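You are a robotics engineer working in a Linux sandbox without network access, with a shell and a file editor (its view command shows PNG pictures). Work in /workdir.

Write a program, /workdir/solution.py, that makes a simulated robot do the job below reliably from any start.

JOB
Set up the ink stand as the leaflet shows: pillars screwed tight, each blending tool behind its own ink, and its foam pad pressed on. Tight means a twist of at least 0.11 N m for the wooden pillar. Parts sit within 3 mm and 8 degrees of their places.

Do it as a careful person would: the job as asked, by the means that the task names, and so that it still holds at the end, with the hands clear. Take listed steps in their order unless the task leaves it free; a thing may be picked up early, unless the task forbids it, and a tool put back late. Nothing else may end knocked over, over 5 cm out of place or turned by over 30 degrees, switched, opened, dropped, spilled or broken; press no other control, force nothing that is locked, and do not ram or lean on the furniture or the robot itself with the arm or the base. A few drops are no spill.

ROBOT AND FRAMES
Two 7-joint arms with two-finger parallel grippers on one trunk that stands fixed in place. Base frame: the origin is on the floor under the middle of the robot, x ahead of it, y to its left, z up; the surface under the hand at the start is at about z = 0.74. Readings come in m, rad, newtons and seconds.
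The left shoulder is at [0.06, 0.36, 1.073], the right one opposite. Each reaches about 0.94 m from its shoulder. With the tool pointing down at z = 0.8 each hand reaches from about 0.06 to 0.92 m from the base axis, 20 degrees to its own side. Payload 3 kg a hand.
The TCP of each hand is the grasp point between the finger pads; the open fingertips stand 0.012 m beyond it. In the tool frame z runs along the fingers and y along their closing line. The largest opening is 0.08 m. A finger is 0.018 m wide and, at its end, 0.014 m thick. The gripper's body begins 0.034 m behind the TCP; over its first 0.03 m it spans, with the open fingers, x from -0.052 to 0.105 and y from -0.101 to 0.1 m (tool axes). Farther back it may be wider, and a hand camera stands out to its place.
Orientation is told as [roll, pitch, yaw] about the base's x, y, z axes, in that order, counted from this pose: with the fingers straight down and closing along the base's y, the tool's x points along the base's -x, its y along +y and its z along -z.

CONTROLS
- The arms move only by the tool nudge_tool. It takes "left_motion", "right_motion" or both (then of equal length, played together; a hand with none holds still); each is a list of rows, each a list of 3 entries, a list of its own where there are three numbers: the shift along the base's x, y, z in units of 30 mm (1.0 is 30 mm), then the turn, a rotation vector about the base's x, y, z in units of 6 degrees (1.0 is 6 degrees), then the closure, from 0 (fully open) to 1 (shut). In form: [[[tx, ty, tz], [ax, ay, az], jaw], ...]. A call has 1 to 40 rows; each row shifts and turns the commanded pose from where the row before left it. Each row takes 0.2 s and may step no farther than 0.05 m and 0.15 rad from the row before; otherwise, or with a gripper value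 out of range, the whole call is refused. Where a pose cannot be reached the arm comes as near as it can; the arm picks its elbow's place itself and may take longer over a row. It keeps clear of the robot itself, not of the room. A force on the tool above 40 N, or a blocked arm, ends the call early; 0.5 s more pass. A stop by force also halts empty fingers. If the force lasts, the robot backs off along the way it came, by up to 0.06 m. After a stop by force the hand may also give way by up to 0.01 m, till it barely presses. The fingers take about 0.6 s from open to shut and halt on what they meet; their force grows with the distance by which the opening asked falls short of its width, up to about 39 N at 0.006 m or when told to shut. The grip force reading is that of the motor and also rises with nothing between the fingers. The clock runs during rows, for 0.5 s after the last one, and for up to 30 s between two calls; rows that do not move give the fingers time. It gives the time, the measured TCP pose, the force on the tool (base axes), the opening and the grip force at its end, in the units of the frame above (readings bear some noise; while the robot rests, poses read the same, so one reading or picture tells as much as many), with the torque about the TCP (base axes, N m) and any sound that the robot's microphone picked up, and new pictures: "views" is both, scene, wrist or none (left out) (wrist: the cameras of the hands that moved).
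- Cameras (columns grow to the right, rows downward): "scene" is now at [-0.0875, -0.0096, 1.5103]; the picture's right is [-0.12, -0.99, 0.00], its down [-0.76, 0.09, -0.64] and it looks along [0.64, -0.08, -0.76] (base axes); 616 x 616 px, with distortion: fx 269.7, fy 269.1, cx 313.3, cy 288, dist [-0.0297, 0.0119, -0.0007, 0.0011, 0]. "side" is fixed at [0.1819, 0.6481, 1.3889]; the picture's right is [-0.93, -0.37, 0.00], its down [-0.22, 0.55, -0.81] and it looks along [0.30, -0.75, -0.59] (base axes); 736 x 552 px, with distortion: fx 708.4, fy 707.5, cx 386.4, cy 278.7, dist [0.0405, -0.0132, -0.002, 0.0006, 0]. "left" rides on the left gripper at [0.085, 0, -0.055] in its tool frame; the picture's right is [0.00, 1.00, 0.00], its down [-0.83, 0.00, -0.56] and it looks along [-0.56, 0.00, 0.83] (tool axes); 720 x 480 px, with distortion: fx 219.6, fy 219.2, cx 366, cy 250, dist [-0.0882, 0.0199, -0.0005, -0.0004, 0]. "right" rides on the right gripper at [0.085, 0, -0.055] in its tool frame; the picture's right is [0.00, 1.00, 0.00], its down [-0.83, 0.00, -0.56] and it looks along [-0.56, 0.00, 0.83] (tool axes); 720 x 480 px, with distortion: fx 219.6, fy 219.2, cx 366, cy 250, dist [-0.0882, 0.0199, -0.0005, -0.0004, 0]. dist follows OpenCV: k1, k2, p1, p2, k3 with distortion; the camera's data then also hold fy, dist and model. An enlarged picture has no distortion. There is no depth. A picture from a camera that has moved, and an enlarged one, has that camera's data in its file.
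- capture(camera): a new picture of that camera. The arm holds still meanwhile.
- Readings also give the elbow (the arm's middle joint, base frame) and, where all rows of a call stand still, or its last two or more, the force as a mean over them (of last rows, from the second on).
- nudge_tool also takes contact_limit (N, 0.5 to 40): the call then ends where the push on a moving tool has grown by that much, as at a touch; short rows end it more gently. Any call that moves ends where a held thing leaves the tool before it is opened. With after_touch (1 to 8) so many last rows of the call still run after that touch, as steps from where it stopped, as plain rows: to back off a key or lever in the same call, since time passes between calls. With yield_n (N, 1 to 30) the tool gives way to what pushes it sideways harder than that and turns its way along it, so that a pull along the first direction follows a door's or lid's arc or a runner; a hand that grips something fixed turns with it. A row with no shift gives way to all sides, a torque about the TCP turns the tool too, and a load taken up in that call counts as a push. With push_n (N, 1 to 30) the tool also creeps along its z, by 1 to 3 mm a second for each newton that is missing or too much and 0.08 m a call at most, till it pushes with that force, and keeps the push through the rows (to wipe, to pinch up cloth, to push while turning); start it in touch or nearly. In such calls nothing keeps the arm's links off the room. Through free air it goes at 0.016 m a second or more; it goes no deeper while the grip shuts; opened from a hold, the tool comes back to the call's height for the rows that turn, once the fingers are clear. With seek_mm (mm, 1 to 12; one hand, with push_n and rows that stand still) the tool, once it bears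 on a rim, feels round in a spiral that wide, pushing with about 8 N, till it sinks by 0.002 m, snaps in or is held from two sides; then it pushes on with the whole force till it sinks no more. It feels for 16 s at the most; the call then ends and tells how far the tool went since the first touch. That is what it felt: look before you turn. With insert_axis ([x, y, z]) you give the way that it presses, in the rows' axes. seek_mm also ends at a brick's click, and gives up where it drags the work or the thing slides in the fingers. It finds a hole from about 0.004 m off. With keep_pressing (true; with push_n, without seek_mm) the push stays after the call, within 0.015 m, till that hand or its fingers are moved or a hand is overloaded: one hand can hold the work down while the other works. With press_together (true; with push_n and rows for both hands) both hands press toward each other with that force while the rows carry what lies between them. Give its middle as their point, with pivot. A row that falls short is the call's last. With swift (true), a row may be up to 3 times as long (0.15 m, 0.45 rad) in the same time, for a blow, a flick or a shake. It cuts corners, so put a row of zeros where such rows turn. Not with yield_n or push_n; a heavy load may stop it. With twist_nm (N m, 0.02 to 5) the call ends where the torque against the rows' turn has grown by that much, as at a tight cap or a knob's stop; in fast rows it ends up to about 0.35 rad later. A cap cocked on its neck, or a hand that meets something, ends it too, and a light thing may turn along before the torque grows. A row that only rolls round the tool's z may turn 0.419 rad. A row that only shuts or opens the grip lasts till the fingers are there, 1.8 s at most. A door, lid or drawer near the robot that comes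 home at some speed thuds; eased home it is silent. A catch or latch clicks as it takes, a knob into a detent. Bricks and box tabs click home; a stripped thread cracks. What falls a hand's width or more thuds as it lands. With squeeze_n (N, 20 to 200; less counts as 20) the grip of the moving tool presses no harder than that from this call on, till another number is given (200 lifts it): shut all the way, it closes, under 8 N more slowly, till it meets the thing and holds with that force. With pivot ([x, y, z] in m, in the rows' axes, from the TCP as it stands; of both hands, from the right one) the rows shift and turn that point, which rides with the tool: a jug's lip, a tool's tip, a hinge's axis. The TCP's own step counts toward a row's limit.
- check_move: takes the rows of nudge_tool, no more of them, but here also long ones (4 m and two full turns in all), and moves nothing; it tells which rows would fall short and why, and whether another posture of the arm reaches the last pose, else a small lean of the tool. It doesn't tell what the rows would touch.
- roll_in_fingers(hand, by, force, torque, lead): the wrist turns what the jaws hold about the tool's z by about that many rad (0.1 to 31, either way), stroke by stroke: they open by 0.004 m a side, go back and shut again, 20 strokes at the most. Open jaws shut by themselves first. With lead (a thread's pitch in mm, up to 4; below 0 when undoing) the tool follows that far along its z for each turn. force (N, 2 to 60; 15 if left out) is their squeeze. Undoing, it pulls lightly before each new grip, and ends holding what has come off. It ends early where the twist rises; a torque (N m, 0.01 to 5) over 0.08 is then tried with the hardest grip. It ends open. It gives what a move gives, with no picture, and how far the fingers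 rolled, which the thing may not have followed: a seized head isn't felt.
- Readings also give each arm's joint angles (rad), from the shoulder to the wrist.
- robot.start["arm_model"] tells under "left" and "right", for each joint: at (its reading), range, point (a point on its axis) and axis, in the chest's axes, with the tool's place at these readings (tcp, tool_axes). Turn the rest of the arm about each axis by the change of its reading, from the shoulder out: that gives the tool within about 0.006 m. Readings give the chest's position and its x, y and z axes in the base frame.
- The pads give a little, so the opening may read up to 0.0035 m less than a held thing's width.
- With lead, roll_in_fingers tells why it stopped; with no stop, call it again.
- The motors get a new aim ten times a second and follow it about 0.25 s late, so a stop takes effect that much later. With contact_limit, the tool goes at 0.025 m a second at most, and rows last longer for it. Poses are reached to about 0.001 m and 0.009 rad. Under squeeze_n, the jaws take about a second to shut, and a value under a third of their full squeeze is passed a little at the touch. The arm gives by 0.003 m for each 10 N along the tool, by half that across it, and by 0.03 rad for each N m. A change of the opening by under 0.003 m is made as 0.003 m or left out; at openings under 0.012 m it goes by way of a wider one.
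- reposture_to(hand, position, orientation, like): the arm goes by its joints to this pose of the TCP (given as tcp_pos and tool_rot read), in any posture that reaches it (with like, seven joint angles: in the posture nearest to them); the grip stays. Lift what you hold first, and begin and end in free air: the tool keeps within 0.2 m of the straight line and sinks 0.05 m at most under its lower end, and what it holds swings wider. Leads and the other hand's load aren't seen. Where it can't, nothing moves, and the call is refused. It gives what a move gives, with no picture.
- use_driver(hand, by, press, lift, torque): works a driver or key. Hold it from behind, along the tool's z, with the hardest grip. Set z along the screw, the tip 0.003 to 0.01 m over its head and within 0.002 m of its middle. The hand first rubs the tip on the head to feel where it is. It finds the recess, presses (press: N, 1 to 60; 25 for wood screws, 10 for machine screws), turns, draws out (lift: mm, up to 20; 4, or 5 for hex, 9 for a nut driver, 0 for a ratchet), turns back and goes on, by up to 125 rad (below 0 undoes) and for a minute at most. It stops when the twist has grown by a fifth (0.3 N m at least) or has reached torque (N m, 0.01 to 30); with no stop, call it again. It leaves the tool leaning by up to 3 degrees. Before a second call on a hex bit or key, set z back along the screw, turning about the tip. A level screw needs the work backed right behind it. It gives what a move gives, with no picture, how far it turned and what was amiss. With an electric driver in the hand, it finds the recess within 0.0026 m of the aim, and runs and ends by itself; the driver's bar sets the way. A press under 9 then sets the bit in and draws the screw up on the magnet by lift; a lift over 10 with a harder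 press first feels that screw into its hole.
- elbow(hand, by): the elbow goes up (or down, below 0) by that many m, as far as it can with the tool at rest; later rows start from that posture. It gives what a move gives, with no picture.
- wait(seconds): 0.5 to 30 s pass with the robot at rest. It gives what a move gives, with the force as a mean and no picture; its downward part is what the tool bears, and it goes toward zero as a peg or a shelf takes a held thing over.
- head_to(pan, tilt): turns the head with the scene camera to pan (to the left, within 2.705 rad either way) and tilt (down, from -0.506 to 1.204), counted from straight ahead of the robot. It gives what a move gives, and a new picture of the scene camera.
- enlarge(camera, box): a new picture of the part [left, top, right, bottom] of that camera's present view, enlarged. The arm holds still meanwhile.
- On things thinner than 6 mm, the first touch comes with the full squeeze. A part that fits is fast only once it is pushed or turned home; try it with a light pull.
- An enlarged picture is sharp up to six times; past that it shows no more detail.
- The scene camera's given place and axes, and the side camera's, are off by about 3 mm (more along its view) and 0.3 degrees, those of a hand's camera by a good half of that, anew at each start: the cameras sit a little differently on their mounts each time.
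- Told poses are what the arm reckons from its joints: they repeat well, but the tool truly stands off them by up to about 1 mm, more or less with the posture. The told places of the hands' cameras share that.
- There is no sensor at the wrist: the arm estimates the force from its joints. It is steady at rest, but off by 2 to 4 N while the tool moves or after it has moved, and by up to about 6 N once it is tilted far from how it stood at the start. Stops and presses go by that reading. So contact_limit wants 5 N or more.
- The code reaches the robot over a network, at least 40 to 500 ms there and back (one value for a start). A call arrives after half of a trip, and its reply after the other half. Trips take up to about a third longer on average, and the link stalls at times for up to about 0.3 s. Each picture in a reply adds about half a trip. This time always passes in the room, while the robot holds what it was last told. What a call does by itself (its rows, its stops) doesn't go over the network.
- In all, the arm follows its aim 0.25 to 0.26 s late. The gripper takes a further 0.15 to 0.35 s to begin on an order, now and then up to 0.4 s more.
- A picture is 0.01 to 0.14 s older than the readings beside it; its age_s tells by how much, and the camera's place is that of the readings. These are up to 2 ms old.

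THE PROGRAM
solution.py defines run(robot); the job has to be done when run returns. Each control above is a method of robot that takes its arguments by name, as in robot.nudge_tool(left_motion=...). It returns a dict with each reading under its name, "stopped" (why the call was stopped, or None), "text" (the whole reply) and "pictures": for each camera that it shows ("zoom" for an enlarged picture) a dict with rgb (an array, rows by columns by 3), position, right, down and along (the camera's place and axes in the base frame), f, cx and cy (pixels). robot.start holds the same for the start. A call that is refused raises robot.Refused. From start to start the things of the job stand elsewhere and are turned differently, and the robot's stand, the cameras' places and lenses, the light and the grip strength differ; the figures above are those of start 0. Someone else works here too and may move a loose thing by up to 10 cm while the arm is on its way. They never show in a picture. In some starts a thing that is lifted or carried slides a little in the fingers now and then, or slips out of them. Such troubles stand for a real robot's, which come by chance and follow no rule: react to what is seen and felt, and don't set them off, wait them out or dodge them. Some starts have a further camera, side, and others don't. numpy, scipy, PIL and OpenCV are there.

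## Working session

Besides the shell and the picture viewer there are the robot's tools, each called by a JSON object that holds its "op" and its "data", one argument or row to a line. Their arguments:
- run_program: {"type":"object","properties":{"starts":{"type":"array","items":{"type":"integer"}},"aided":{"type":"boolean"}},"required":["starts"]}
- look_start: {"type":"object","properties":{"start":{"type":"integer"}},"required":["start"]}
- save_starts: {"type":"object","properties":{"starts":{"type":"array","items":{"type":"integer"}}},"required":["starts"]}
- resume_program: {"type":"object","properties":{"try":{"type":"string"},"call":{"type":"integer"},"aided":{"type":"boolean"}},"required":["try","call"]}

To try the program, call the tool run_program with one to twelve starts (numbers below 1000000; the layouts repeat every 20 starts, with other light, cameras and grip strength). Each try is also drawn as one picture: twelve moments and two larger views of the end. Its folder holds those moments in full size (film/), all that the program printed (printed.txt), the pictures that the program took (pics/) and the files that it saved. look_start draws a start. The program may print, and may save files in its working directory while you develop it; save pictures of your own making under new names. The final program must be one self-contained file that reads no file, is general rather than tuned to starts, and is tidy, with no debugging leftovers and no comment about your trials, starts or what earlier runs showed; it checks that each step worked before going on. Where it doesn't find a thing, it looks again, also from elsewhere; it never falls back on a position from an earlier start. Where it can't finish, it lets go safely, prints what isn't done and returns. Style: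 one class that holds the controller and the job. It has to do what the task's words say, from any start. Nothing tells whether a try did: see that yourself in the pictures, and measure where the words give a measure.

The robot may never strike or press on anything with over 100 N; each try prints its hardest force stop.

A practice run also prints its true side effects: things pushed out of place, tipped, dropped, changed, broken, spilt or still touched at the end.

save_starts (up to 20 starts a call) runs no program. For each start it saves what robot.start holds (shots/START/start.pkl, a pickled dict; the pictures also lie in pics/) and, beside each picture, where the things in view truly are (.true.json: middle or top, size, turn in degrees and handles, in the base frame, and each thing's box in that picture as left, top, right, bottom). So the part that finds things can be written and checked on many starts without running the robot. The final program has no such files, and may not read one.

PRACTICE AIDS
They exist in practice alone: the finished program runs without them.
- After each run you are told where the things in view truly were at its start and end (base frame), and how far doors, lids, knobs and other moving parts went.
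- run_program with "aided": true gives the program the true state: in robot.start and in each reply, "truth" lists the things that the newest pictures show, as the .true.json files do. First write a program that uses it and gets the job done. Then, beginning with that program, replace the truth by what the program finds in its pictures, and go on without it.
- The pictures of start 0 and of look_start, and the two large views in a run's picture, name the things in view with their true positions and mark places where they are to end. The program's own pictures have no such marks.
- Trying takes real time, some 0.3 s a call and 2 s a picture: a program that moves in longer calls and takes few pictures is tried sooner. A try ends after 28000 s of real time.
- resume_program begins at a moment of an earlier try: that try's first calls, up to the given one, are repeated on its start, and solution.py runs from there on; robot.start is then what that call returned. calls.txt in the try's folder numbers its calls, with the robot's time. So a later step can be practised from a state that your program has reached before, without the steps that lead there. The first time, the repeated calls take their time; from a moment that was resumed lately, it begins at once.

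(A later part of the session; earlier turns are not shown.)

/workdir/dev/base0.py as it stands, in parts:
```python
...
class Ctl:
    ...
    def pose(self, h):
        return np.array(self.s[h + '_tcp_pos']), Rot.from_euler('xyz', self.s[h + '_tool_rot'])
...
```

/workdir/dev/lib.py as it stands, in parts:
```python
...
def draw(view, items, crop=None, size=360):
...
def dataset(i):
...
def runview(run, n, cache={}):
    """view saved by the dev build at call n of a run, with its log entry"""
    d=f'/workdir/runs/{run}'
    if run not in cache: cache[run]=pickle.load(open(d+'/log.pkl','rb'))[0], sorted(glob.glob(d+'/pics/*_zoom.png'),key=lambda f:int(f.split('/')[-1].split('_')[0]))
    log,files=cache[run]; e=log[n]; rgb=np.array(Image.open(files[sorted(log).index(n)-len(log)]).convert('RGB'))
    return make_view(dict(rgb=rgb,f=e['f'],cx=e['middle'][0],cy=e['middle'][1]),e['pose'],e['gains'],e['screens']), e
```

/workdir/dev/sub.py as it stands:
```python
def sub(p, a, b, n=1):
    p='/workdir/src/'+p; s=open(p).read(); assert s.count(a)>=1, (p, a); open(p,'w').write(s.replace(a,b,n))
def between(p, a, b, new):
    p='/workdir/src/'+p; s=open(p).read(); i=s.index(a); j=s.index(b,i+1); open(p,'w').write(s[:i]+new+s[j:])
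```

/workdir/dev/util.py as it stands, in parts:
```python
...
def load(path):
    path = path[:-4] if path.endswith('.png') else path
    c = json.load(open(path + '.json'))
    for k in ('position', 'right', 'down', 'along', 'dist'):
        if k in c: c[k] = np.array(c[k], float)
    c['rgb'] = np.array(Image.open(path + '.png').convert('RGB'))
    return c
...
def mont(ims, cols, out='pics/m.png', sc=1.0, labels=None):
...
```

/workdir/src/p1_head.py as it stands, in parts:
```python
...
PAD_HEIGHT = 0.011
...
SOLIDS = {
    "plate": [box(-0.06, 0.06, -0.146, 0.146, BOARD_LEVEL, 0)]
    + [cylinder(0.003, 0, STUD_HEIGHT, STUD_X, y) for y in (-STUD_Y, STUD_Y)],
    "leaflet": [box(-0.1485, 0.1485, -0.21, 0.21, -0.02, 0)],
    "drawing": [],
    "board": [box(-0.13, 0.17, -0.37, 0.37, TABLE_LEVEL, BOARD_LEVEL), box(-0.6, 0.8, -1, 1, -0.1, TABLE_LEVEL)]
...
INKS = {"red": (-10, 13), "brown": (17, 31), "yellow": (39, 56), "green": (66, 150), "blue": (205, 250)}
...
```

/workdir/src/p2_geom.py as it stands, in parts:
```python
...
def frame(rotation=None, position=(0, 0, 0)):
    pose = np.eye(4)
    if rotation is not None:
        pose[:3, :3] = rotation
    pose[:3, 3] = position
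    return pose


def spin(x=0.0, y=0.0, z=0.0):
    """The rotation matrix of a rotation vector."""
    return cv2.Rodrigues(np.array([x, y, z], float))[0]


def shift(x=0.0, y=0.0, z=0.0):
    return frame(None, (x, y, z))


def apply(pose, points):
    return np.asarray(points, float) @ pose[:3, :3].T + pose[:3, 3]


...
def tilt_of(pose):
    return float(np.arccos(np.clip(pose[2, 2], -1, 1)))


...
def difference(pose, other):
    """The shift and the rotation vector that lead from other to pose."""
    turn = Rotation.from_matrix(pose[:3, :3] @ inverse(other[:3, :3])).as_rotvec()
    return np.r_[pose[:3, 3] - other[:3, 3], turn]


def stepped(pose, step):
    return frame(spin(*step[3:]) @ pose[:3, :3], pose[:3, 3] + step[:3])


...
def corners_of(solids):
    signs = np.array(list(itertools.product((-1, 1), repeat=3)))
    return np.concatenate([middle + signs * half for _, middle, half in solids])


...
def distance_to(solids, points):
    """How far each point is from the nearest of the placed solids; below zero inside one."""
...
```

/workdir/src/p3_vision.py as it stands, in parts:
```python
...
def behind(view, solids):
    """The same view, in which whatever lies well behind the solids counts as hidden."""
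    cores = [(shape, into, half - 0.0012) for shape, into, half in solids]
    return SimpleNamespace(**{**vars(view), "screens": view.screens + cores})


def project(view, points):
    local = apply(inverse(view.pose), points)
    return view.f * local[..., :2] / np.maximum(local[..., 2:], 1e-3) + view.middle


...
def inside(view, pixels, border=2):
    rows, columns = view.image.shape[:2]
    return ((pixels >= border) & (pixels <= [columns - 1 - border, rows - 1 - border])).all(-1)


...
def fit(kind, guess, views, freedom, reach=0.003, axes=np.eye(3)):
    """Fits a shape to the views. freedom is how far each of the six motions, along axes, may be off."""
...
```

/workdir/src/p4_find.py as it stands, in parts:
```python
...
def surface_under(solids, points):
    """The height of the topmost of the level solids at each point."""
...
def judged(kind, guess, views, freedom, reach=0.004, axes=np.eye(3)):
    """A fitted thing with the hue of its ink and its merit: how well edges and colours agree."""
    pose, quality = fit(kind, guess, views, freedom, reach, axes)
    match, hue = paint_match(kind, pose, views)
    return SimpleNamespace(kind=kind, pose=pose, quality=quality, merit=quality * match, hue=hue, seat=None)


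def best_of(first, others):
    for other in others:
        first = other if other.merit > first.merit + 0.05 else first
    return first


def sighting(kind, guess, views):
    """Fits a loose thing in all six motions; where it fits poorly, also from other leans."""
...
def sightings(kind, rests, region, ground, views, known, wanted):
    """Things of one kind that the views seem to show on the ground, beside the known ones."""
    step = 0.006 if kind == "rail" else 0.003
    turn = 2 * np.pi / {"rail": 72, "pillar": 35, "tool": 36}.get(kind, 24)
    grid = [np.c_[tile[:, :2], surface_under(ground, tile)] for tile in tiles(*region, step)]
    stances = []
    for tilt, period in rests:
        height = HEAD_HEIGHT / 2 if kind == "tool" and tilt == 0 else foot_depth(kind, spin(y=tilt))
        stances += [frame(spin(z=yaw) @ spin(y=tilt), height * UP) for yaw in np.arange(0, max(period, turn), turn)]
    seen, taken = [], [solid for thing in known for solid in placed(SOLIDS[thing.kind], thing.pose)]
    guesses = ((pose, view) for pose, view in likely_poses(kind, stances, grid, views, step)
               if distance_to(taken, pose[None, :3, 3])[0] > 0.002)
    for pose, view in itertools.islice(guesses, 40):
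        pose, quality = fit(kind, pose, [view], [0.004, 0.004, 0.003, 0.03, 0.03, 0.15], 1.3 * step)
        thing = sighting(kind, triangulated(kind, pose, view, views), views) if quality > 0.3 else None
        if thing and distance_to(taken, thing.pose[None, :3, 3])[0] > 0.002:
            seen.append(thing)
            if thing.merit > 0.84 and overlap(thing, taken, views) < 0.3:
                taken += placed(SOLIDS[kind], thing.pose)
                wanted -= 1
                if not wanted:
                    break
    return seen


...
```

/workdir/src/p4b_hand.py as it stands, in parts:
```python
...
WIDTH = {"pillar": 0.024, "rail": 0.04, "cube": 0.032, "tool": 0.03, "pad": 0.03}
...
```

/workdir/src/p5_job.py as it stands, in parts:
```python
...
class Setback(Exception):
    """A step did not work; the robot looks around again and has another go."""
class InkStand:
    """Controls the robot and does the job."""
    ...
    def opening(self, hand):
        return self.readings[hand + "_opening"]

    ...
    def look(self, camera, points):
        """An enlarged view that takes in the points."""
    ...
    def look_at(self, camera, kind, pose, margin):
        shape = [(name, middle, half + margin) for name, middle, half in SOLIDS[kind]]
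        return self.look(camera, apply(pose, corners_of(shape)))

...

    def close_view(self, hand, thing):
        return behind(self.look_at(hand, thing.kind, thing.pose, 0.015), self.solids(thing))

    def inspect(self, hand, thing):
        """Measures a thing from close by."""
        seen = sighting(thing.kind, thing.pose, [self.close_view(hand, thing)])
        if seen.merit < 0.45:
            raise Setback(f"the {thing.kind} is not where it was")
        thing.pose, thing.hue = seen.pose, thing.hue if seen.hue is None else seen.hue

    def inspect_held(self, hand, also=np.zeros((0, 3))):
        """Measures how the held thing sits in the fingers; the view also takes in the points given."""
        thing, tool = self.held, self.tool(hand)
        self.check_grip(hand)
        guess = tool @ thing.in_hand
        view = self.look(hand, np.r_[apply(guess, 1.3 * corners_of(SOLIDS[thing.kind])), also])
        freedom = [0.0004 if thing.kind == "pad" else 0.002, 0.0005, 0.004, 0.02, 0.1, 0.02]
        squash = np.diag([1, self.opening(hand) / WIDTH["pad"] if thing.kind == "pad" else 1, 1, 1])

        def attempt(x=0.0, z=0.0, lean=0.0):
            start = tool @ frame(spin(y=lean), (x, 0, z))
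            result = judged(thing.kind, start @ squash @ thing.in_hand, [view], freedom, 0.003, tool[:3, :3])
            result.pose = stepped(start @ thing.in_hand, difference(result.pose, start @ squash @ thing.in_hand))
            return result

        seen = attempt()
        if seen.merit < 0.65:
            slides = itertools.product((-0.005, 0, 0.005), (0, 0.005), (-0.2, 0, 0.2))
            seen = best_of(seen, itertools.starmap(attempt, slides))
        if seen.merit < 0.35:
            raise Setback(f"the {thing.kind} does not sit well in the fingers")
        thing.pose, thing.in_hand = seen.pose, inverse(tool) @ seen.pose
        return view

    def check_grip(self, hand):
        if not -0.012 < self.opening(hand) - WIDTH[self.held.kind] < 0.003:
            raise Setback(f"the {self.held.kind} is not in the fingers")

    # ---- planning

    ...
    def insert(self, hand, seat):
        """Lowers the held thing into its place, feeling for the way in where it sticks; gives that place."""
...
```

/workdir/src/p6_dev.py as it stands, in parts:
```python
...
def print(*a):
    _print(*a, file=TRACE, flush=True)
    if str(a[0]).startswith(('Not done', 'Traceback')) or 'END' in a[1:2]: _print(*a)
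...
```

```bash
cd /workdir; ls dev; cat dev/mock.py; cat dev/t_find.py
```

```text
base0.py
brief.sh
build.py
lib.py
mock.py
mont.py
show.py
sub.py
t_find.py
t_plan.py
tr.sh
util.py
"""mock.py slip_probability seeds... : runs the job on a kinematic stand-in with perfect sight and random drops"""
import sys,time,io,traceback; sys.path.insert(0,'/workdir/dev')
import lib
from lib import *
from multiprocessing import Pool
class Robot:
    class Refused(Exception): pass
    def __init__(s,seed,slip):
        s.rng=np.random.default_rng(seed); s.slip=slip; s.events=[]; s.n=0
        s.fixtures,s.things,T=pickle.load(open(f'/workdir/data/{seed%20}/world.pkl','rb')); s.P=s.fixtures['plate']; s.fixtures['rack']=s.P@shift(.095,.279,.044)
        for t in s.things:
            if t.kind in('cube','tool','pad'):
                n=min((n for n in T if t.kind in n),key=lambda n:np.linalg.norm(T[n]['centre'][:2]-t.pose[:2,3])); t.hue=np.mean(INKS[n.split()[0]])
            t.pose=unsunk(t.kind,frame(None,t.pose[:3,3]) if t.kind in('tool','pad') else levelled(t.pose),s.solids(t))
        s.tools={h:frame(DOWN,(.42,.52*SIDE[h],1.08)) for h in HANDS}; s.open=dict.fromkeys(HANDS,.08); s.held=None; s.force=0; s.start=dict(s.reply(),pictures={})
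    def solids(s,*without): return [x for k,p in list(s.fixtures.items())+[(t.kind,t.pose) for t in s.things if not any(t is w for w in without)] for x in placed(SOLIDS[k],p)]
    def reply(s,stopped=None):
        r=dict(stopped=stopped); s.n+=1
        for h in HANDS: r.update({h+'_tcp_pos':s.tools[h][:3,3].tolist(),h+'_tool_rot':Rotation.from_matrix(s.tools[h][:3,:3]@DOWN).as_euler('xyz').tolist(),h+'_opening':s.open[h],h+'_contact_force':[0,0,s.force]})
        return r
    def drop(s,t):
        rests=[r for r in USUAL_RESTS[t.kind]*2+OTHER_RESTS.get(t.kind,[]) if (t.kind,r[0]) in (('rail',0),('pillar',np.pi/2),('tool',1.42),('cube',0),('cube',np.pi/2),('cube',np.pi),('pad',0),('pad',np.pi),('pad',np.pi/2))]
        for k in range(3000):
            R=spin(z=s.rng.uniform(0,6.3) if t.kind!='rail' else s.rng.normal()*.2)@spin(y=rests[s.rng.integers(len(rests))][0]); p=t.pose[:3,3]+s.rng.normal(size=3)*(.02+k*.0001)
            g=[x for k,q in s.fixtures.items() for x in placed(SOLIDS[k][:2],q)]; p[2]=surface_under(g,p[None])[0]+foot_depth(t.kind,R)
            if distance_to(s.solids(t),apply(frame(R,p),skin(SOLIDS[t.kind]))).min()>-.0005: break
        t.pose=frame(R,p); s.events.append(f'drop {t.kind} {(apply(inverse(s.P),p)*1000).round().astype(int).tolist()} t{np.degrees(tilt_of(t.pose)):.0f} h{np.degrees(heading(t.pose[:3,2])):.0f}')
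    def nudge_tool(s,left_motion=None,right_motion=None,push_n=0,contact_limit=None,**k):
        h='left' if left_motion else 'right'; rows=left_motion or right_motion; assert len(rows)<=40; s.force=push_n
        for d,r,jaw in rows:
            step=np.r_[np.array(d)*.03,np.radians(6)*np.array(r)]; assert np.linalg.norm(step[:3])<=.05 and np.linalg.norm(step[3:])<=.15 and 0<=jaw<=1
            T=s.tools[h]=stepped(s.tools[h],step); want=.08*(1-jaw); near=min(s.things,key=lambda t:distance_to(placed(SOLIDS[t.kind],t.pose),apply(T,[[0,0,.009]]))[0])
            gap=distance_to(placed(SOLIDS[near.kind],near.pose),apply(T,[[0,0,.009]]))[0]
            if s.held and s.held.hand==h:
                t=s.held; t.pose=T@t.grip
                if want>WIDTH[t.kind]:
                    s.held=None; s.open[h]=want
                    for seat in range(COUNT[t.kind]):
                        g=s.job.seat_pose(t.kind,seat,h)
                        if np.linalg.norm((g-t.pose)[:2,3])<.002 and tilt_of(t.pose)<.1: t.pose[2,3]=g[2,3]; break
                    else:
                        a=tilt_of(t.pose); b=min({'tool':[1.42,0,np.pi],'pad':[0,np.pi/2,np.pi] if abs(a-np.pi/2)<.3 else [0,np.pi]}.get(t.kind,[0,np.pi/2,np.pi]),key=lambda x:abs(x-a))
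                        t.pose=stepped(t.pose,np.r_[0,0,0,unit(np.cross(UP,t.pose[:3,2]))*(b-a)]); t.pose[2,3]=surface_under(s.solids(t),t.pose[None,:3,3])[0]+(.0075 if (t.kind,b)==('tool',0) else foot_depth(t.kind,t.pose[:3,:3]))
                elif np.linalg.norm(step[:2])>.01 and s.rng.random()<s.slip and sum('drop' in e for e in s.events)<3:
                    s.held=None; s.open[h]=0; s.drop(t); return s.reply('the held thing left the tool')
            elif want<.02 and s.open[h]>WIDTH[near.kind] and gap<.002: s.held=near; near.hand=h; near.grip=inverse(T)@near.pose; s.open[h]=WIDTH[near.kind]-.001
            else:
                s.open[h]=want
                if push_n and gap<.012: near.pose=shift(*step[:2])@near.pose
            if not contact_limit and not push_n and np.abs(step).max()>0:
                d=distance_to(s.solids(s.held,near if gap<.012 else None),apply(T,hand_skin(round(s.open[h]*1000)))).min()
                if d<-.001: s.events.append(f'HIT{d*1000:.0f}')
        return s.reply()
    def check_move(s,**k): return dict(text='every row is in reach')
    def roll_in_fingers(s,**k): return s.reply('torque asked')
class Job(InkStand):
    def look(s,camera,points): return SimpleNamespace(screens=[],pose=np.eye(4))
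    def find_kit(s): s.fixtures=dict(s.robot.fixtures); s.plates=dict.fromkeys(HANDS,s.robot.P); s.order='brown blue green red yellow'.split()
    def survey(s):
        for h in HANDS: s.overviews(h)
        s.surveys+=1; s.things=[t for t in s.things if t.seat is not None]
        s.things+=[SimpleNamespace(kind=t.kind,pose=t.pose.copy(),hue=t.hue,seat=None,merit=1) for t in s.robot.things if not any(o.kind==t.kind and apart(o.pose,t.pose)<.005 for o in s.things)]
    def set_down(s,*a): s.robot.events.append('s'); super().set_down(*a)
def job(seed):
    r=Robot(seed,float(sys.argv[1])); t0=time.time()
    def seen(kind,guess,*a,**k):
        t=min((t for t in r.things if t.kind==kind),key=lambda t:apart(t.pose,guess)); squash=guess[:3,:3]@guess[:3,:3].T
        v=t.pose@frame(spin(z=heading((t.pose[:3,:3].T@guess[:3,:3])[:,0]))) if kind not in PERIOD else min(variants(kind,t.pose),key=lambda p:np.linalg.norm(p-guess))
        return SimpleNamespace(kind=kind,pose=v if np.allclose(squash,np.eye(3),atol=1e-3) else guess,merit=float(apart(t.pose,guess)<.012),hue=t.hue,seat=None)
    lib.sighting=lib.judged=seen; lib.fit=lambda kind,guess,*a:(guess,1.0)
    j=r.job=Job(r); out=io.StringIO()
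    try:
        with contextlib.redirect_stdout(out): j.run()
    except Exception: r.events.append(traceback.format_exc()[-500:])
    msgs=[m for m in dict.fromkeys(out.getvalue().splitlines()) if 'left the tool' not in m and 'Not done' not in m]
    return f"{seed} {'FAIL' if j.unfinished() else 'ok'} {time.time()-t0:.0f}s {r.n} calls: "+' '.join(r.events)[:600]+' '+' '.join(msgs)
if __name__=='__main__':
    with Pool(2) as p:
        for o in p.imap(job,map(int,sys.argv[2:])): print(o,flush=True)
"""offline survey of the recorded layouts; saves data/N/world.pkl"""
import sys,time; sys.path.insert(0,'/workdir/dev')
from lib import *
from multiprocessing import Pool
cv2.setNumThreads(1)
def job(i):
    V,T,PL,log=dataset(i); t=time.time(); P=PL['right']
    s=InkStand(SimpleNamespace(start=dict(pictures={}))); s.plates=PL
    p=log['leaflet']; view=make_view(p,camera_pose(p)); view=make_view(p,camera_pose(p),grey_gains([view],P))
    leaflet,q=find_flat("leaflet",[P[:3,:3]@spin(z=a)@spin(y=-np.pi/3) for a in np.linspace(-.4,.4,17)],tiles(P@shift(z=LEAFLET_LEVEL),(.15,.5),(-.35,.35),.01),.01,view)
    s.fixtures=dict(plate=P,board=P,leaflet=leaflet)
    s.overviews=lambda h:[V[k] for k in V if k.startswith('over_'+h) or k=='cal_right_0' and h=='right']
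    s.survey(); out=f'{i} {time.time()-t:.0f}s leaflet {q:.2f} rack {"rack" in s.fixtures}'
    for kind in COUNT:
        L=s.loose(kind); errs=[min([np.linalg.norm(x.pose[:3,3]-t['centre']-UP*.0265*(kind=='tool')) for n,t in T.items() if kind in n],default=0) for x in L]
        out+=f' | {kind} {len(L)} {L[-1].merit:.2f} {max(errs)*1000:.0f}mm'
    pickle.dump((s.fixtures,s.things,T),open(f'/workdir/data/{i}/world.pkl','wb'))
    return out
with Pool(2) as p:
    for o in p.imap(job,map(int,sys.argv[1:])): print(o)
```

```bash
cd /workdir && cat dev/lib.py dev/sub.py dev/build.py dev/show.py dev/brief.sh dev/tr.sh; ls; ls runs* | head -30
```

```text
import sys, glob
sys.path.insert(0, '/workdir/dev')
from util import *
for f in sorted(glob.glob('/workdir/src/p[1-5]*.py')): exec(compile(open(f).read(), f, 'exec'))
def draw(view, items, crop=None, size=360):
    im = np.clip(view.image, 0, 255).astype(np.uint8).copy(); sc=1; off=np.zeros(2)
    if crop is not None:
        c = project(view, crop[0]); z = apply(inverse(view.pose), crop[0])[2]; h = crop[1] * view.f / z
        sc = size / (2 * h); off = c - h
        im = cv2.warpAffine(im, np.array([[sc, 0, -off[0] * sc], [0, sc, -off[1] * sc]]), (size, size), flags=cv2.INTER_CUBIC)
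    for kind, pose in items:
        for p in (outline(kind, pose, view).pixels - off) * sc: cv2.circle(im, tuple(int(round(x * 8)) for x in p), 6, (255, 0, 255), -1, cv2.LINE_AA, 3)
    return im
def true_plate(T): return shift(*(np.array(T['five hole rail']['centre']) + [-0.13, 0, 0.004]))
R0=np.diag([-1.,1,-1])
MOUNT0=frame(np.column_stack([[0,1,0],[-0.82727,0,-0.56181],[-0.56181,0,0.82727]]),[0.085,0,-0.055])
def tool_of(p):
    h=p['hand']; return frame(Rotation.from_euler('xyz',p['reading'][h+'_tool_rot']).as_matrix()@R0,p['reading'][h+'_tcp_pos'])
def grey_gains(views, plate):
    pts=apply(plate,[(x,y,0) for x in np.linspace(0,.05,6) for y in np.linspace(-.1,.1,15)])
    c=np.concatenate([sample(smoothed(v,2),project(v,pts)) for v in views]); c=c[c.max(1)<=max(245,np.percentile(c.max(1),20))]
    m=np.median(c/c.mean(1,keepdims=True),0); return 1/m
def dataset(i):
    import os
    log,T=loadlog(f'/workdir/data/{i}'); P=true_plate(T); V={}; fn=f'/tmp/cal{i}.pkl'
    if not os.path.exists(fn):
        cal={}
        for h in HANDS:
            views=[make_view(log[f'cal_{h}_{k}'],tool_of(log[f'cal_{h}_{k}'])@MOUNT0) for k in range(4)]
            pl,c,q=fit_mount(P,views); cal[h]=(pl,c,grey_gains(views,pl))
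        pickle.dump(cal,open(fn,'wb'))
    cal=pickle.load(open(fn,'rb'))
    for k,p in log.items():
        if p.get('hand') in HANDS: V[k]=make_view(p,tool_of(p)@MOUNT0@cal[p['hand']][1],cal[p['hand']][2]); V[k].tool=tool_of(p)
    return V,T,{h:cal[h][0] for h in HANDS},log
def runview(run, n, cache={}):
    """view saved by the dev build at call n of a run, with its log entry"""
    d=f'/workdir/runs/{run}'
    if run not in cache: cache[run]=pickle.load(open(d+'/log.pkl','rb'))[0], sorted(glob.glob(d+'/pics/*_zoom.png'),key=lambda f:int(f.split('/')[-1].split('_')[0]))
    log,files=cache[run]; e=log[n]; rgb=np.array(Image.open(files[sorted(log).index(n)-len(log)]).convert('RGB'))
    return make_view(dict(rgb=rgb,f=e['f'],cx=e['middle'][0],cy=e['middle'][1]),e['pose'],e['gains'],e['screens']), e
def sub(p, a, b, n=1):
    p='/workdir/src/'+p; s=open(p).read(); assert s.count(a)>=1, (p, a); open(p,'w').write(s.replace(a,b,n))
def between(p, a, b, new):
    p='/workdir/src/'+p; s=open(p).read(); i=s.index(a); j=s.index(b,i+1); open(p,'w').write(s[:i]+new+s[j:])
"""build.py [final] [stop=kind] [state=run:call] [set=CODE]"""
import sys, glob, pickle, base64, zlib
args = dict(a.split('=', 1) if '=' in a else (a, 1) for a in sys.argv[1:])
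files = sorted(glob.glob('/workdir/src/p[1-5]*.py'))
s = ''.join(open(f).read() for f in files)
if 'final' not in args:
    s += open('/workdir/src/p6_dev.py').read() + f"STOP_AT = {args.get('stop')!r}\nSTATE = None\n"
    if 'state' in args:
        run, n = args['state'].split(':'); st = pickle.load(open(f'/workdir/runs/{run}/log.pkl', 'rb'))[1][int(n)]
        s += f"STATE_N = {n}\nSTATE = {base64.b64encode(zlib.compress(st))!r}\n"
    s += args.get('set', '').replace(';', '\n') + '\n'
    if 'extra' in args: s += open(args['extra']).read()
compile(s, 'solution.py', 'exec'); open('/workdir/solution.py', 'w').write(s); print(files, len(s.splitlines()), 'lines')
"""show.py scale cols run:n,n,... : pictures at those calls with the poses the program had right after"""
import sys; sys.path.insert(0,'/workdir/dev')
from lib import *
ims=[];lab=[]
for a in sys.argv[3:]:
    run,ns=a.split(':'); log=pickle.load(open(f'/workdir/runs/{run}/log.pkl','rb'))[0]
    for n in map(int,ns.split(',')):
        v,e=runview(run,n); ims.append(draw(v,e.get('result',[]))); lab.append(f'{run}:{n}')
mont(ims,int(sys.argv[2]),sc=float(sys.argv[1]),labels=lab)
#!/bin/bash
# brief.sh RUNPREFIX [max lines] : the notable lines of each trace
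for d in /workdir/runs/$1*; do echo "== $(basename $d)"; grep -E "Setback|NOT IN|RESUME|reviewed|SOUND|Error|stopped|check:|None|Note" $d/trace.txt | grep -v "changed by as much\|torque asked\|^     \|inspect \(pillar\|rail\)" | sed 's/; the commanded.*//; s/ cpu[0-9]*//' | cut -c1-150 | head -${2:-12}; done
#!/bin/bash
# tr.sh RUN from to [width] : trace lines of these calls
awk -v a=$2 -v b=$3 '{ if (match($0,/^ *\[[0-9]+/)) { s=substr($0,RSTART,RLENGTH); gsub(/[ \[]/,"",s); n=s+0 } if (n>=a && n<=b) print }' /workdir/runs/$1/trace.txt | grep -v "settled\|changed by as much" | sed 's/; the commanded.*//; s/ cpu[0-9]*//; s/, / /g' | cut -c1-${4:-170}
data
dev
pics
runs
shots
solution.py
src
start0
002_start0
003_start3
004_start3
005_start3
006_start0
006_start1
006_start2
006_start3
006_start4
006_start5
006_start6
006_start7
006_start8
006_start9
007_start10
007_start11
007_start12
007_start13
007_start14
007_start15
007_start16
007_start17
007_start18
007_start19
008_start0
008_start3
009_start3
010_start3
011_start0
011_start16
```

```bash
cd /workdir && cat > /tmp/a.py <<'E'
import sys; sys.path.insert(0,'/workdir/dev')
from lib import *
f,th,T=pickle.load(open('data/15/world.pkl','rb'))
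for t in th: print(t.kind, round(t.merit,2), round(t.quality,2), t.hue, (t.pose[:3,3]*1000).round(), round(np.degrees(tilt_of(t.pose))))
for n,t in T.items():
    if 'pad' in n or 'cube' in n: print(n,np.round(np.array(t['centre'])*1000))
E
OMP_NUM_THREADS=1 python /tmp/a.py
```

```text
pillar 0.96 0.96 None [ 539. -272.  763.] 88
pillar 0.94 0.94 None [ 553. -342.  763.] 91
rail 0.9 0.9 None [555.  19. 764.] 2
cube 0.88 0.88 -1.3223572 [ 315. -102.  759.] 0
cube 0.88 0.88 221.49182 [ 300. -328.  759.] 0
cube 0.85 0.85 46.866547 [ 410. -330.  761.] 0
cube 0.84 0.84 18.000847 [ 462. -348.  758.] 2
cube 0.84 0.84 128.30852 [ 499. -182.  759.] 2
tool 0.92 0.92 69.492035 [550. 301. 817.] 2
tool 0.91 0.91 30.245018 [490. 275. 817.] 1
tool 0.87 0.87 13.581711 [490. 326. 816.] 2
tool 0.87 0.87 231.1192 [551. 250. 816.] 3
tool 0.81 0.81 40.19329 [551. 351. 816.] 3
pad 0.93 0.93 125.87567 [404. 350. 754.] 2
pad 0.88 0.88 23.05568 [405. 290. 758.] 1
pad 0.88 0.88 45.497696 [424. 211. 755.] 0
pad 0.84 0.86 35.83882 [471. 349. 800.] 17
pad 0.83 0.83 220.16058 [343. 313. 755.] 0
brown ink cube [ 462. -348.  760.]
brown foam pad [405. 290. 755.]
blue ink cube [ 300. -328.  760.]
blue foam pad [344. 313. 755.]
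green ink cube [ 498. -182.  760.]
green foam pad [405. 350. 755.]
red ink cube [ 315. -102.  760.]
red foam pad [335. 260. 755.]
yellow ink cube [ 410. -330.  760.]
yellow foam pad [424. 211. 755.]
```

```bash
cd /workdir && cat > /tmp/a.py <<'E'
import sys; sys.path.insert(0,'/workdir/dev')
from lib import *
f,th,T=pickle.load(open('data/15/world.pkl','rb'))
V,T,PL,log=dataset(15)
t=[t for t in th if t.kind=='pad'][3]
ims=[];lab=[]
for k in V:
    if k.startswith('over') and inside(V[k],project(V[k],t.pose[:3,3])):
        ims+= [draw(V[k],[],(t.pose[:3,3],.05)),draw(V[k],[('pad',t.pose)],(t.pose[:3,3],.05))]; lab+=[k,k]
mont(ims,4,sc=.8,labels=lab)
print(f['rack'][:3,3])
E
OMP_NUM_THREADS=1 python /tmp/a.py; grep -n "def mont" -A12 dev/util.py
```

```text
[0.5193 0.2993 0.8116]
30:def mont(ims, cols, out='pics/m.png', sc=1.0, labels=None):
31-    ims = [cv2.resize(np.ascontiguousarray(i), None, fx=sc, fy=sc, interpolation=cv2.INTER_AREA) for i in ims]
32-    h = max(i.shape[0] for i in ims); w = max(i.shape[1] for i in ims)
33-    W = np.zeros((h * ((len(ims) + cols - 1) // cols), w * cols, 3), np.uint8)
34-    for k, i in enumerate(ims):
35-        if i.ndim == 2: i = np.dstack([i] * 3)
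36-        if labels: cv2.putText(i, str(labels[k]), (2, 12), 0, 0.45, (255, 0, 255), 1)
37-        W[k // cols * h:k // cols * h + i.shape[0], k % cols * w:k % cols * w + i.shape[1]] = i
38-    Image.fromarray(W).save(out)
```

View /workdir/pics/m.png

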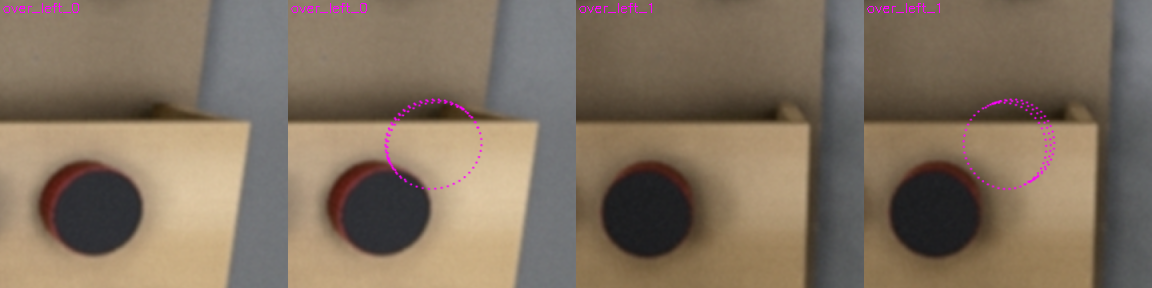

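```bash
cd /workdir && PYTHONPATH=dev python - <<'E'
from sub import *
sub('p4_find.py','''        if thing and distance_to(taken, thing.pose[None, :3, 3])[0] > 0.002:''','''        if thing and distance_to(taken + ground, thing.pose[None, :3, 3])[0] > 0:''')
E
OMP_NUM_THREADS=1 python dev/t_find.py 15 14; ls runs | tail -12; grep -h "pad" runs/012_start8/trace.txt | grep -v "^   \|plan\|ADV" | sed 's/ cpu[0-9]*//; s/, / /g' | cut -c1-150 | head -70
```

```text
15 43s leaflet 0.75 rack True | pillar 2 0.94 0mm | rail 1 0.90 1mm | cube 5 0.84 2mm | tool 5 0.81 4mm | pad 5 0.82 3mm
14 31s leaflet 0.59 rack True | pillar 2 0.92 0mm | rail 1 0.88 1mm | cube 5 0.88 2mm | tool 5 0.88 2mm | pad 5 0.84 4mm
008_start3
009_start3
010_start3
011_start0
011_start16
011_start5
011_start8
012_start0
012_start16
012_start5
012_start8
013_start8
[385 879s] inspect pad 0.92 124 [405.0 299.4 755.0] tilt 0.2 yaw -0.0 | green err [0.0 -0.6 0.0] t0
[394 894s] held pad [0.64 0.65] open 0.0198 change [0.1 -0.0 -0.1] [0.1 -1.0 0.0] | green err [0.4 -0.6 -0.2] t0
[399 900s] inspect pad 0.92 125 [453.2 -29.7 862.2] tilt 0.2 yaw -45.0 | green err [0.2 -0.7 -0.8] t0
[399 900s] IN PLACE pad [0.1 0.8 0.1] 0.2
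[406 910s] inspect pad 0.92 125 [453.4 -30.1 862.2] tilt 0.9 yaw -45.0 | green err [0.4 -0.1 -0.8] t0
[406 910s] IN PLACE pad [0.3 0.3 0.1] 0.9
[410 915s] inspect pad 0.92 27 [405.6 240.0 754.6] tilt 0.6 yaw -0.0 | brown err [0.6 0.0 -0.4] t0
[419 928s] held pad [0.24 0.28] open 0.0202 change [0.0 0.0 0.0] [-0.0 -0.0 0.0] | yellow err [0.6 60.0 -0.4] t0
Setback: the pad does not sit well in the fingers
[421 930s] held pad [0.46 0.47] open 0.0202 change [0.1 -0.1 -0.1] [0.1 -1.0 -0.1] | brown err [0.9 -1.0 -0.7] t0
[423 934s] held pad [0.23 0.26] open 0.0202 change [0.0 0.0 0.0] [0.0 -0.0 0.0] | green err [1.9 88.0 15.3] t0
[444 976s] inspect pad 0.88 218 [349.0 264.6 754.8] tilt 1.7 yaw 0.0 | blue err [-0.0 -0.4 -0.2] t0
[452 989s] held pad [0.77 0.77] open 0.0205 change [0.1 0.1 0.6] [-0.1 -2.3 -0.2] | blue err [0.8 -1.0 -1.8] t0
[459 998s] inspect pad 0.91 219 [452.3 15.4 862.2] tilt 0.3 yaw -30.0 | blue err [0.3 -0.6 -0.8] t0
[459 998s] IN PLACE pad [-0.8 1.1 0.2] 0.3
[466 1008s] inspect pad 0.93 220 [452.8 14.8 862.2] tilt 0.7 yaw -30.0 | blue err [-0.2 -0.2 -0.8] t0
[466 1008s] IN PLACE pad [-0.3 0.4 0.2] 0.7
[470 1013s] inspect pad 0.93 26 [563.9 130.9 754.6] tilt 0.5 yaw -0.0 | brown err [-0.1 -0.1 -0.4] t0
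[478 1025s] held pad [0.53 0.53] open 0.0202 change [0.0 0.0 -0.1] [-0.1 -1.1 -0.1] | brown err [0.3 -1.2 -0.8] t0
[488 1036s] inspect pad 0.94 24 [453.2 58.9 861.9] tilt 1.4 yaw 0.0 | brown err [0.2 -0.1 -1.1] t0
[488 1036s] IN PLACE pad [-0.3 0.6 -0.2] 1.4
[495 1047s] inspect pad 0.92 25 [454.1 58.3 862.0] tilt 1.3 yaw -0.0 | brown err [0.1 -0.7 -1.0] t0
[495 1047s] IN PLACE pad [0.6 -0.0 -0.1] 1.3
[499 1053s] inspect pad 0.9 2 [335.0 210.3 754.7] tilt 0.2 yaw -0.0 | red err [0.0 0.3 -0.3] t0
[507 1066s] held pad [0.82 0.82] open 0.0202 change [0.1 0.1 -0.7] [-0.1 -0.3 -0.1] | red err [-0.4 0.4 -0.7] t0
[514 1074s] inspect pad 0.92 1 [453.9 -74.6 862.1] tilt 0.5 yaw 0.0 | red err [-0.1 -0.6 -0.9] t0
[514 1074s] IN PLACE pad [0.4 -0.7 0.1] 0.5
[521 1084s] inspect pad 0.91 1 [454.7 -75.5 861.8] tilt 0.5 yaw 0.0 | red err [0.7 -0.5 -1.2] t0
[521 1084s] IN PLACE pad [1.1 -1.6 -0.1] 0.5
Setback: no pad can be found and gripped
Setback: no pad can be found and gripped
Setback: no pad can be found and gripped
Setback: no pad can be found and gripped
Setback: no pad can be found and gripped
Setback: no pad can be found and gripped
Setback: no pad can be found and gripped
Not done: 1 of 5 pads are not in place.
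[607 1247s] END ['pad']
```

```bash
cd /workdir && cat > dev/t_pad.py <<'E'
"""t_pad.py inspect|held kind runs... : repeats the close looks of dev runs offline"""
import sys,re,time; sys.path.insert(0,'/workdir/dev')
import lib
from lib import *
from multiprocessing import Pool
cv2.setNumThreads(1)
mode,kind=sys.argv[1:3]
def job(run):
    out=[]
    for line in open(f'/workdir/runs/{run}/trace.txt'):
        m=re.match(r'\[(\d+) .*?\] '+mode+' '+kind,line)
        if not m: continue
        n=int(m.group(1))
        try: v,e=runview(run,n)
        except KeyError: continue
        s=InkStand(SimpleNamespace(start=dict(pictures={}))); s.fixtures=e['fixtures']; s.things=[SimpleNamespace(**t) for t in e['things']]; h=e['camera']
        s.look=lambda *a:v; s.tool=lambda h:e['tool']
        if mode=='held':
            op=float(re.search(r'open (\S+)',line).group(1)); s.opening=lambda h:op
            tr=min((t for k,t in e['truth'].items() if kind in k),key=lambda t:np.linalg.norm(t['centre']-e['tool'][:3,3]))
            c=[t for t in s.things if t.kind==kind and hasattr(t,'in_hand') and t.seat is None]
            t=s.held=min(c,key=lambda t:abs((t.hue or 0)-np.mean(INKS.get(tr['name'].split()[0],(0,0)))))
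            f=lambda:s.inspect_held(h)
        else:
            t=min((t for t in s.things if t.kind==kind),key=lambda t:np.linalg.norm(project(v,t.pose[:3,3])-np.array(v.image.shape[1::-1])/2)); f=lambda:s.inspect(h,t)
        R=[]; j=lib.judged
        def jj(*a,**k): r=j(*a,**k); R.append(r); return r
        lib.judged=jj; t0=time.time()
        try: f(); ok=''
        except Setback as x: ok='SETBACK'
        lib.judged=j
        r=min(R,key=lambda r:np.abs(r.pose-t.pose).sum()) if R else None
        k,tr=min(((k,x) for k,x in e['truth'].items() if kind in k),key=lambda x:np.linalg.norm(x[1]['centre']-t.pose[:3,3]))
        d=(apply(t.pose,[0,0,-.026*(kind=='tool')])-tr['centre'])*1000
        out.append((run,n,k.split()[0],d.round(1),round(np.degrees(tilt_of(t.pose)),1),tr['tilt'],r and round(r.quality,2),r and round(r.merit,2),ok,round(time.time()-t0,1)))
    return out
with Pool(2) as p: R=sum(p.map(job,sys.argv[3:]),[])
E=np.array([r[3] for r in R if not r[8]]); print(len(R),'mean',E.mean(0).round(2),'sd',E.std(0).round(2),'time',np.mean([r[-1] for r in R]).round(2),'q',np.percentile([r[6] for r in R if r[6]],[0,10,50]).round(2))
for r in R:
    if np.hypot(*r[3][:2])>1.4 or abs(r[3][2])>2 or abs(r[4]-r[5])>4 or r[8] or r[7]<.5: print(*r)
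E
OMP_NUM_THREADS=1 python dev/t_pad.py inspect pad 012_start{0,5,8,16} 011_start{0,5,8,16}; OMP_NUM_THREADS=1 python dev/t_pad.py held pad 012_start{0,5,8,16}
```

```text
83 mean [ 0.23  0.18 -0.05] sd [0.44 0.8  1.02] time 0.01 q [0.66 0.83 0.92]
012_start0 493 yellow [ 0.9  0.6 -4. ] 1.3 0 0.84 0.84  0.0
012_start0 495 yellow [ 0.6  0.5 -3.5] 1.9 0 0.86 0.86  0.0
012_start0 498 yellow [ 0.9  0.7 -2.2] 2.7 0 0.86 0.86  0.0
012_start0 502 yellow [ 1.5  1.1 -2.3] 3.6 0 0.83 0.83  0.0
012_start0 524 yellow [0.4 2.7 1.9] 7.1 0 0.88 0.88  0.0
012_start0 526 yellow [0.3 2.4 1.4] 8.2 0 0.89 0.89  0.0
012_start0 529 yellow [0.4 2.3 2.4] 7.4 0 0.87 0.87  0.0
012_start0 533 yellow [0.2 2.3 1. ] 9.0 0 0.86 0.86  0.0
012_start0 552 yellow [ 0.1  2.7 -1.4] 2.9 0 0.78 0.78  0.0
012_start0 554 yellow [ 0.3  1.4 -2.6] 3.0 0 0.78 0.78  0.0
012_start0 557 yellow [-0.4  1.8  0.8] 19.8 0 0.79 0.79  0.2
012_start0 561 yellow [-0.1  1.7 -0.2] 19.2 0 0.66 0.66  0.2
012_start5 418 brown [-1.   0.2  0.3] 15.8 0 0.77 0.77  0.2
012_start5 420 brown [-0.7  0.1 -0. ] 14.4 0 0.78 0.78  0.0
012_start5 423 brown [-0.9  0.6  1.4] 14.1 0 0.82 0.82  0.0
012_start5 427 brown [-0.9  0.2 -0.5] 13.6 0 0.81 0.81  0.0
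28 mean [ 0.42 -0.07  0.16] sd [0.72 1.57 1.31] time 0.06 q [0.42 0.68 0.78]
012_start0 484 yellow [1.7 4.7 2.7] 1.4 1 0.93 0.93  0.3
012_start0 510 yellow [ 0.9  2.2 -2.4] 4.5 0 0.67 0.67  0.0
012_start0 542 yellow [1.7 3.5 4.1] 10.9 9 0.87 0.87  0.4
012_start0 569 yellow [ 0.6 -1.3  0.4] 17.5 19 0.74 0.74  0.3
012_start0 594 yellow [-0.2 -1.7 -1. ] 2.2 1 0.68 0.68  0.0
012_start5 459 red [-1.   1.   2.2] 0.6 1 0.85 0.85  0.0
012_start8 423 brown [ 2.6 -3.6 -1. ] 10.4 1 0.42 0.42  0.4
```

```bash
cd /workdir && PYTHONPATH=dev python - <<'E'
from sub import *
between('p5_job.py','    def close_view(','    def check_grip(','''    def inspect(self, hand, thing):
        """Measures a thing from close by."""
        solids = self.solids(thing)
        views = [behind(self.look_at(hand, thing.kind, thing.pose, 0.015), solids)]
        seen = sighting(thing.kind, thing.pose, views)
        if thing.kind == "pad" and tilt_of(thing.pose) < 0.5:
            seen = best_of(flat_pad(thing.pose[:3, 3], solids, views), [seen], 0.1)
        if seen.merit < 0.45:
            raise Setback(f"the {thing.kind} is not where it was")
        thing.pose, thing.hue = seen.pose, thing.hue if seen.hue is None else seen.hue

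    def inspect_held(self, hand, also=np.zeros((0, 3))):
        """Measures how the held thing sits in the fingers; the view also takes in the points given."""
        thing, tool = self.held, self.tool(hand)
        self.check_grip(hand)
        view = self.look(hand, np.r_[apply(tool @ thing.in_hand, 1.3 * corners_of(SOLIDS[thing.kind])), also])
        freedom, squash = [0.002, 0.0005, 0.004, 0.02, 0.1, 0.02], np.eye(4)
        if thing.kind == "pad":
            freedom, squash[1, 1] = [0.0004, 0.0004, 0.002, 0.01, 0.03, 0.01], self.opening(hand) / WIDTH["pad"]

        def attempt(slide, x=0.0, lean=0.0):
            start = shift(z=-slide) @ tool @ frame(spin(y=lean), (x, 0, 0))
            guess = start @ squash @ thing.in_hand
            pose, quality = fit(thing.kind, guess, [view], freedom, 0.003, tool[:3, :3])
            return SimpleNamespace(pose=stepped(start @ thing.in_hand, difference(pose, guess)), merit=quality)

        seen = best_of(attempt(0.0), map(attempt, (0.003, 0.006)))
        if seen.merit < 0.65 and thing.kind != "pad":
            others = itertools.product((0, 0.005, 0.01), (-0.005, 0, 0.005), (-0.2, 0, 0.2))
            seen = best_of(seen, itertools.starmap(attempt, others))
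        if seen.merit < 0.35:
            raise Setback(f"the {thing.kind} does not sit well in the fingers")
        thing.pose, thing.in_hand = seen.pose, inverse(tool) @ seen.pose
        return view

''')
sub('p4_find.py','''def best_of(first, others):
    for other in others:
        first = other if other.merit > first.merit + 0.05 else first
    return first
''','''def best_of(first, others, margin=0.05):
    """The first sighting, unless one of the others is clearly better."""
    for other in others:
        first = other if other.merit > first.merit + margin else first
    return first


def flat_pad(near, ground, views):
    """The best sighting of a pad that lies flat on the ground near a point."""
    level = surface_under(ground, near[None])[0] + PAD_HEIGHT / 2
    guesses = [shift(near[0] + x, near[1] + y, level) for x, y in itertools.product((-0.003, 0, 0.003), repeat=2)]
    return max((judged("pad", guess, views, [0.004, 0.004, 0.0003] + [0.002] * 3, 0.003) for guess in guesses),
               key=lambda thing: thing.merit)
''')
E
python - <<'E'
s=open('/workdir/dev/t_pad.py').read()
s=s.replace('''R=[]; j=lib.judged
        def jj(*a,**k): r=j(*a,**k); R.append(r); return r
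        lib.judged=jj;''','''R=[]; j=lib.best_of
        def jj(*a,**k): r=j(*a,**k); r.quality=getattr(r,'quality',r.merit); R.append(r); return r
        lib.best_of=jj;''').replace('lib.judged=j\n','lib.best_of=j\n').replace('r[7]<.5','(r[7] or 1)<.5')
open('/workdir/dev/t_pad.py','w').write(s)
E
OMP_NUM_THREADS=1 python dev/t_pad.py inspect pad 012_start{0,5,8,16} 011_start{0,5,8,16}; OMP_NUM_THREADS=1 python dev/t_pad.py held pad 012_start{0,5,8,16}; for k in cube tool pillar rail; do OMP_NUM_THREADS=1 python dev/t_pad.py held $k 012_start{0,5,8,16}; done
```

```text
83 mean [ 0.41 -0.43 -0.3 ] sd [0.43 0.52 0.63] time 0.4 q [0.87 0.9  0.92]
012_start5 447 brown [ 0.6 -1.5  0. ] 0.0 0 0.92 0.92  0.4
012_start5 495 yellow [-0.7 -1.4 -0.4] 0.0 0 0.91 0.91  0.3
012_start8 521 red [ 1.1 -0.9 -1.7] 0.0 0 0.91 0.91  0.4
012_start16 389 brown [ 1.4 -0.3 -1.2] 0.0 0 0.9 0.9  0.4
28 mean [ 0.1  -0.07 -0.02] sd [0.62 0.9  1.04] time 0.01 q [0.3  0.61 0.74]
012_start0 510 yellow [ 1.1  2.1 -3.4] 1.1 0 0.7 0.7  0.0
012_start0 542 yellow [1.  1.9 0.3] 1.1 9 0.63 0.63  0.0
012_start0 569 yellow [-0.9  0.7  1. ] 0.4 19 0.46 0.46  0.0
012_start0 594 yellow [-0.4 -1.7 -0.9] 0.9 1 0.62 0.62  0.0
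012_start5 435 brown [-1.6  0.7 -0.5] 0.7 13 0.59 0.59  0.0
012_start5 459 red [-1.   0.9  2.1] 0.6 1 0.84 0.84  0.0
012_start8 423 green [ 1.9 88.  15.3] 1.2 0 0.3 0.3 SETBACK 0.1
20 mean [0.18 0.22 0.57] sd [0.39 0.38 0.46] time 0.1 q [0.85 0.85 0.87]
20 mean [ 1.37 -1.46 -0.65] sd [0.53 0.38 0.61] time 0.07 q [0.92 0.93 0.96]
012_start0 275 brown [ 2.1 -1.6  0.2] 2.3 0 0.92 0.92  0.1
012_start0 295 green [ 1.6 -1.1  0.5] 2.5 0 0.93 0.93  0.1
012_start0 317 red [ 1.7 -0.9 -0.1] 2.0 0 0.96 0.96  0.1
012_start0 336 blue [ 1.8 -1.1 -0.6] 2.5 0 0.95 0.95  0.1
012_start0 354 yellow [ 1.4 -1.3 -0.3] 2.4 1 0.98 0.98  0.1
012_start5 257 red [ 1.  -1.4 -0.4] 1.9 0 0.96 0.96  0.0
012_start5 275 yellow [ 0.7 -1.5 -0.1] 1.4 0 0.98 0.98  0.0
012_start5 297 blue [ 0.4 -1.8 -0.4] 2.2 0 0.98 0.98  0.0
012_start5 319 brown [ 1.1 -2.2 -0.1] 1.8 0 0.93 0.93  0.0
012_start5 337 green [ 1.  -1.5  0. ] 1.8 0 0.96 0.96  0.0
012_start8 291 brown [ 1.7 -1.9 -1.7] 2.2 0 0.94 0.94  0.1
012_start8 310 green [ 0.5 -2.1 -1.3] 2.0 0 0.95 0.95  0.1
012_start8 332 red [ 1.  -1.2 -1.2] 2.0 0 0.97 0.97  0.1
012_start8 353 yellow [ 1.4 -1.2 -1.4] 1.7 0 0.98 0.98  0.0
012_start8 371 blue [ 0.7 -2.2 -1.2] 1.9 0 0.96 0.96  0.0
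012_start16 243 blue [ 2.  -1.2 -0.6] 1.7 0 0.96 0.96  0.1
012_start16 263 brown [ 2.3 -1.3 -1.4] 2.7 0 0.94 0.94  0.1
012_start16 285 green [ 1.9 -1.4 -1.4] 2.6 0 0.95 0.95  0.1
012_start16 305 red [ 1.7 -1.3 -0.6] 1.9 0 0.97 0.97  0.1
012_start16 326 yellow [ 1.4 -1.  -0.9] 1.7 0 0.99 0.99  0.1
4 mean [0.08 0.05 0.28] sd [0.33 0.35 0.24] time 0.1 q [0.84 0.86 0.91]multiprocessing.pool.RemoteTraceback: 
"""
Traceback (most recent call last):
  File "/workdir/dev/t_pad.py", line 20, in job
    tr=min((t for k,t in e['truth'].items() if kind in k),key=lambda t:np.linalg.norm(t['centre']-e['tool'][:3,3]))
ValueError: min() iterable argument is empty
"""

The above exception was the direct cause of the following exception:

Traceback (most recent call last):
  File "/workdir/dev/t_pad.py", line 37, in <module>
    with Pool(2) as p: R=sum(p.map(job,sys.argv[3:]),[])
                             ~~~~~^^^^^^^^^^^^^^^^^^
ValueError: min() iterable argument is empty
```

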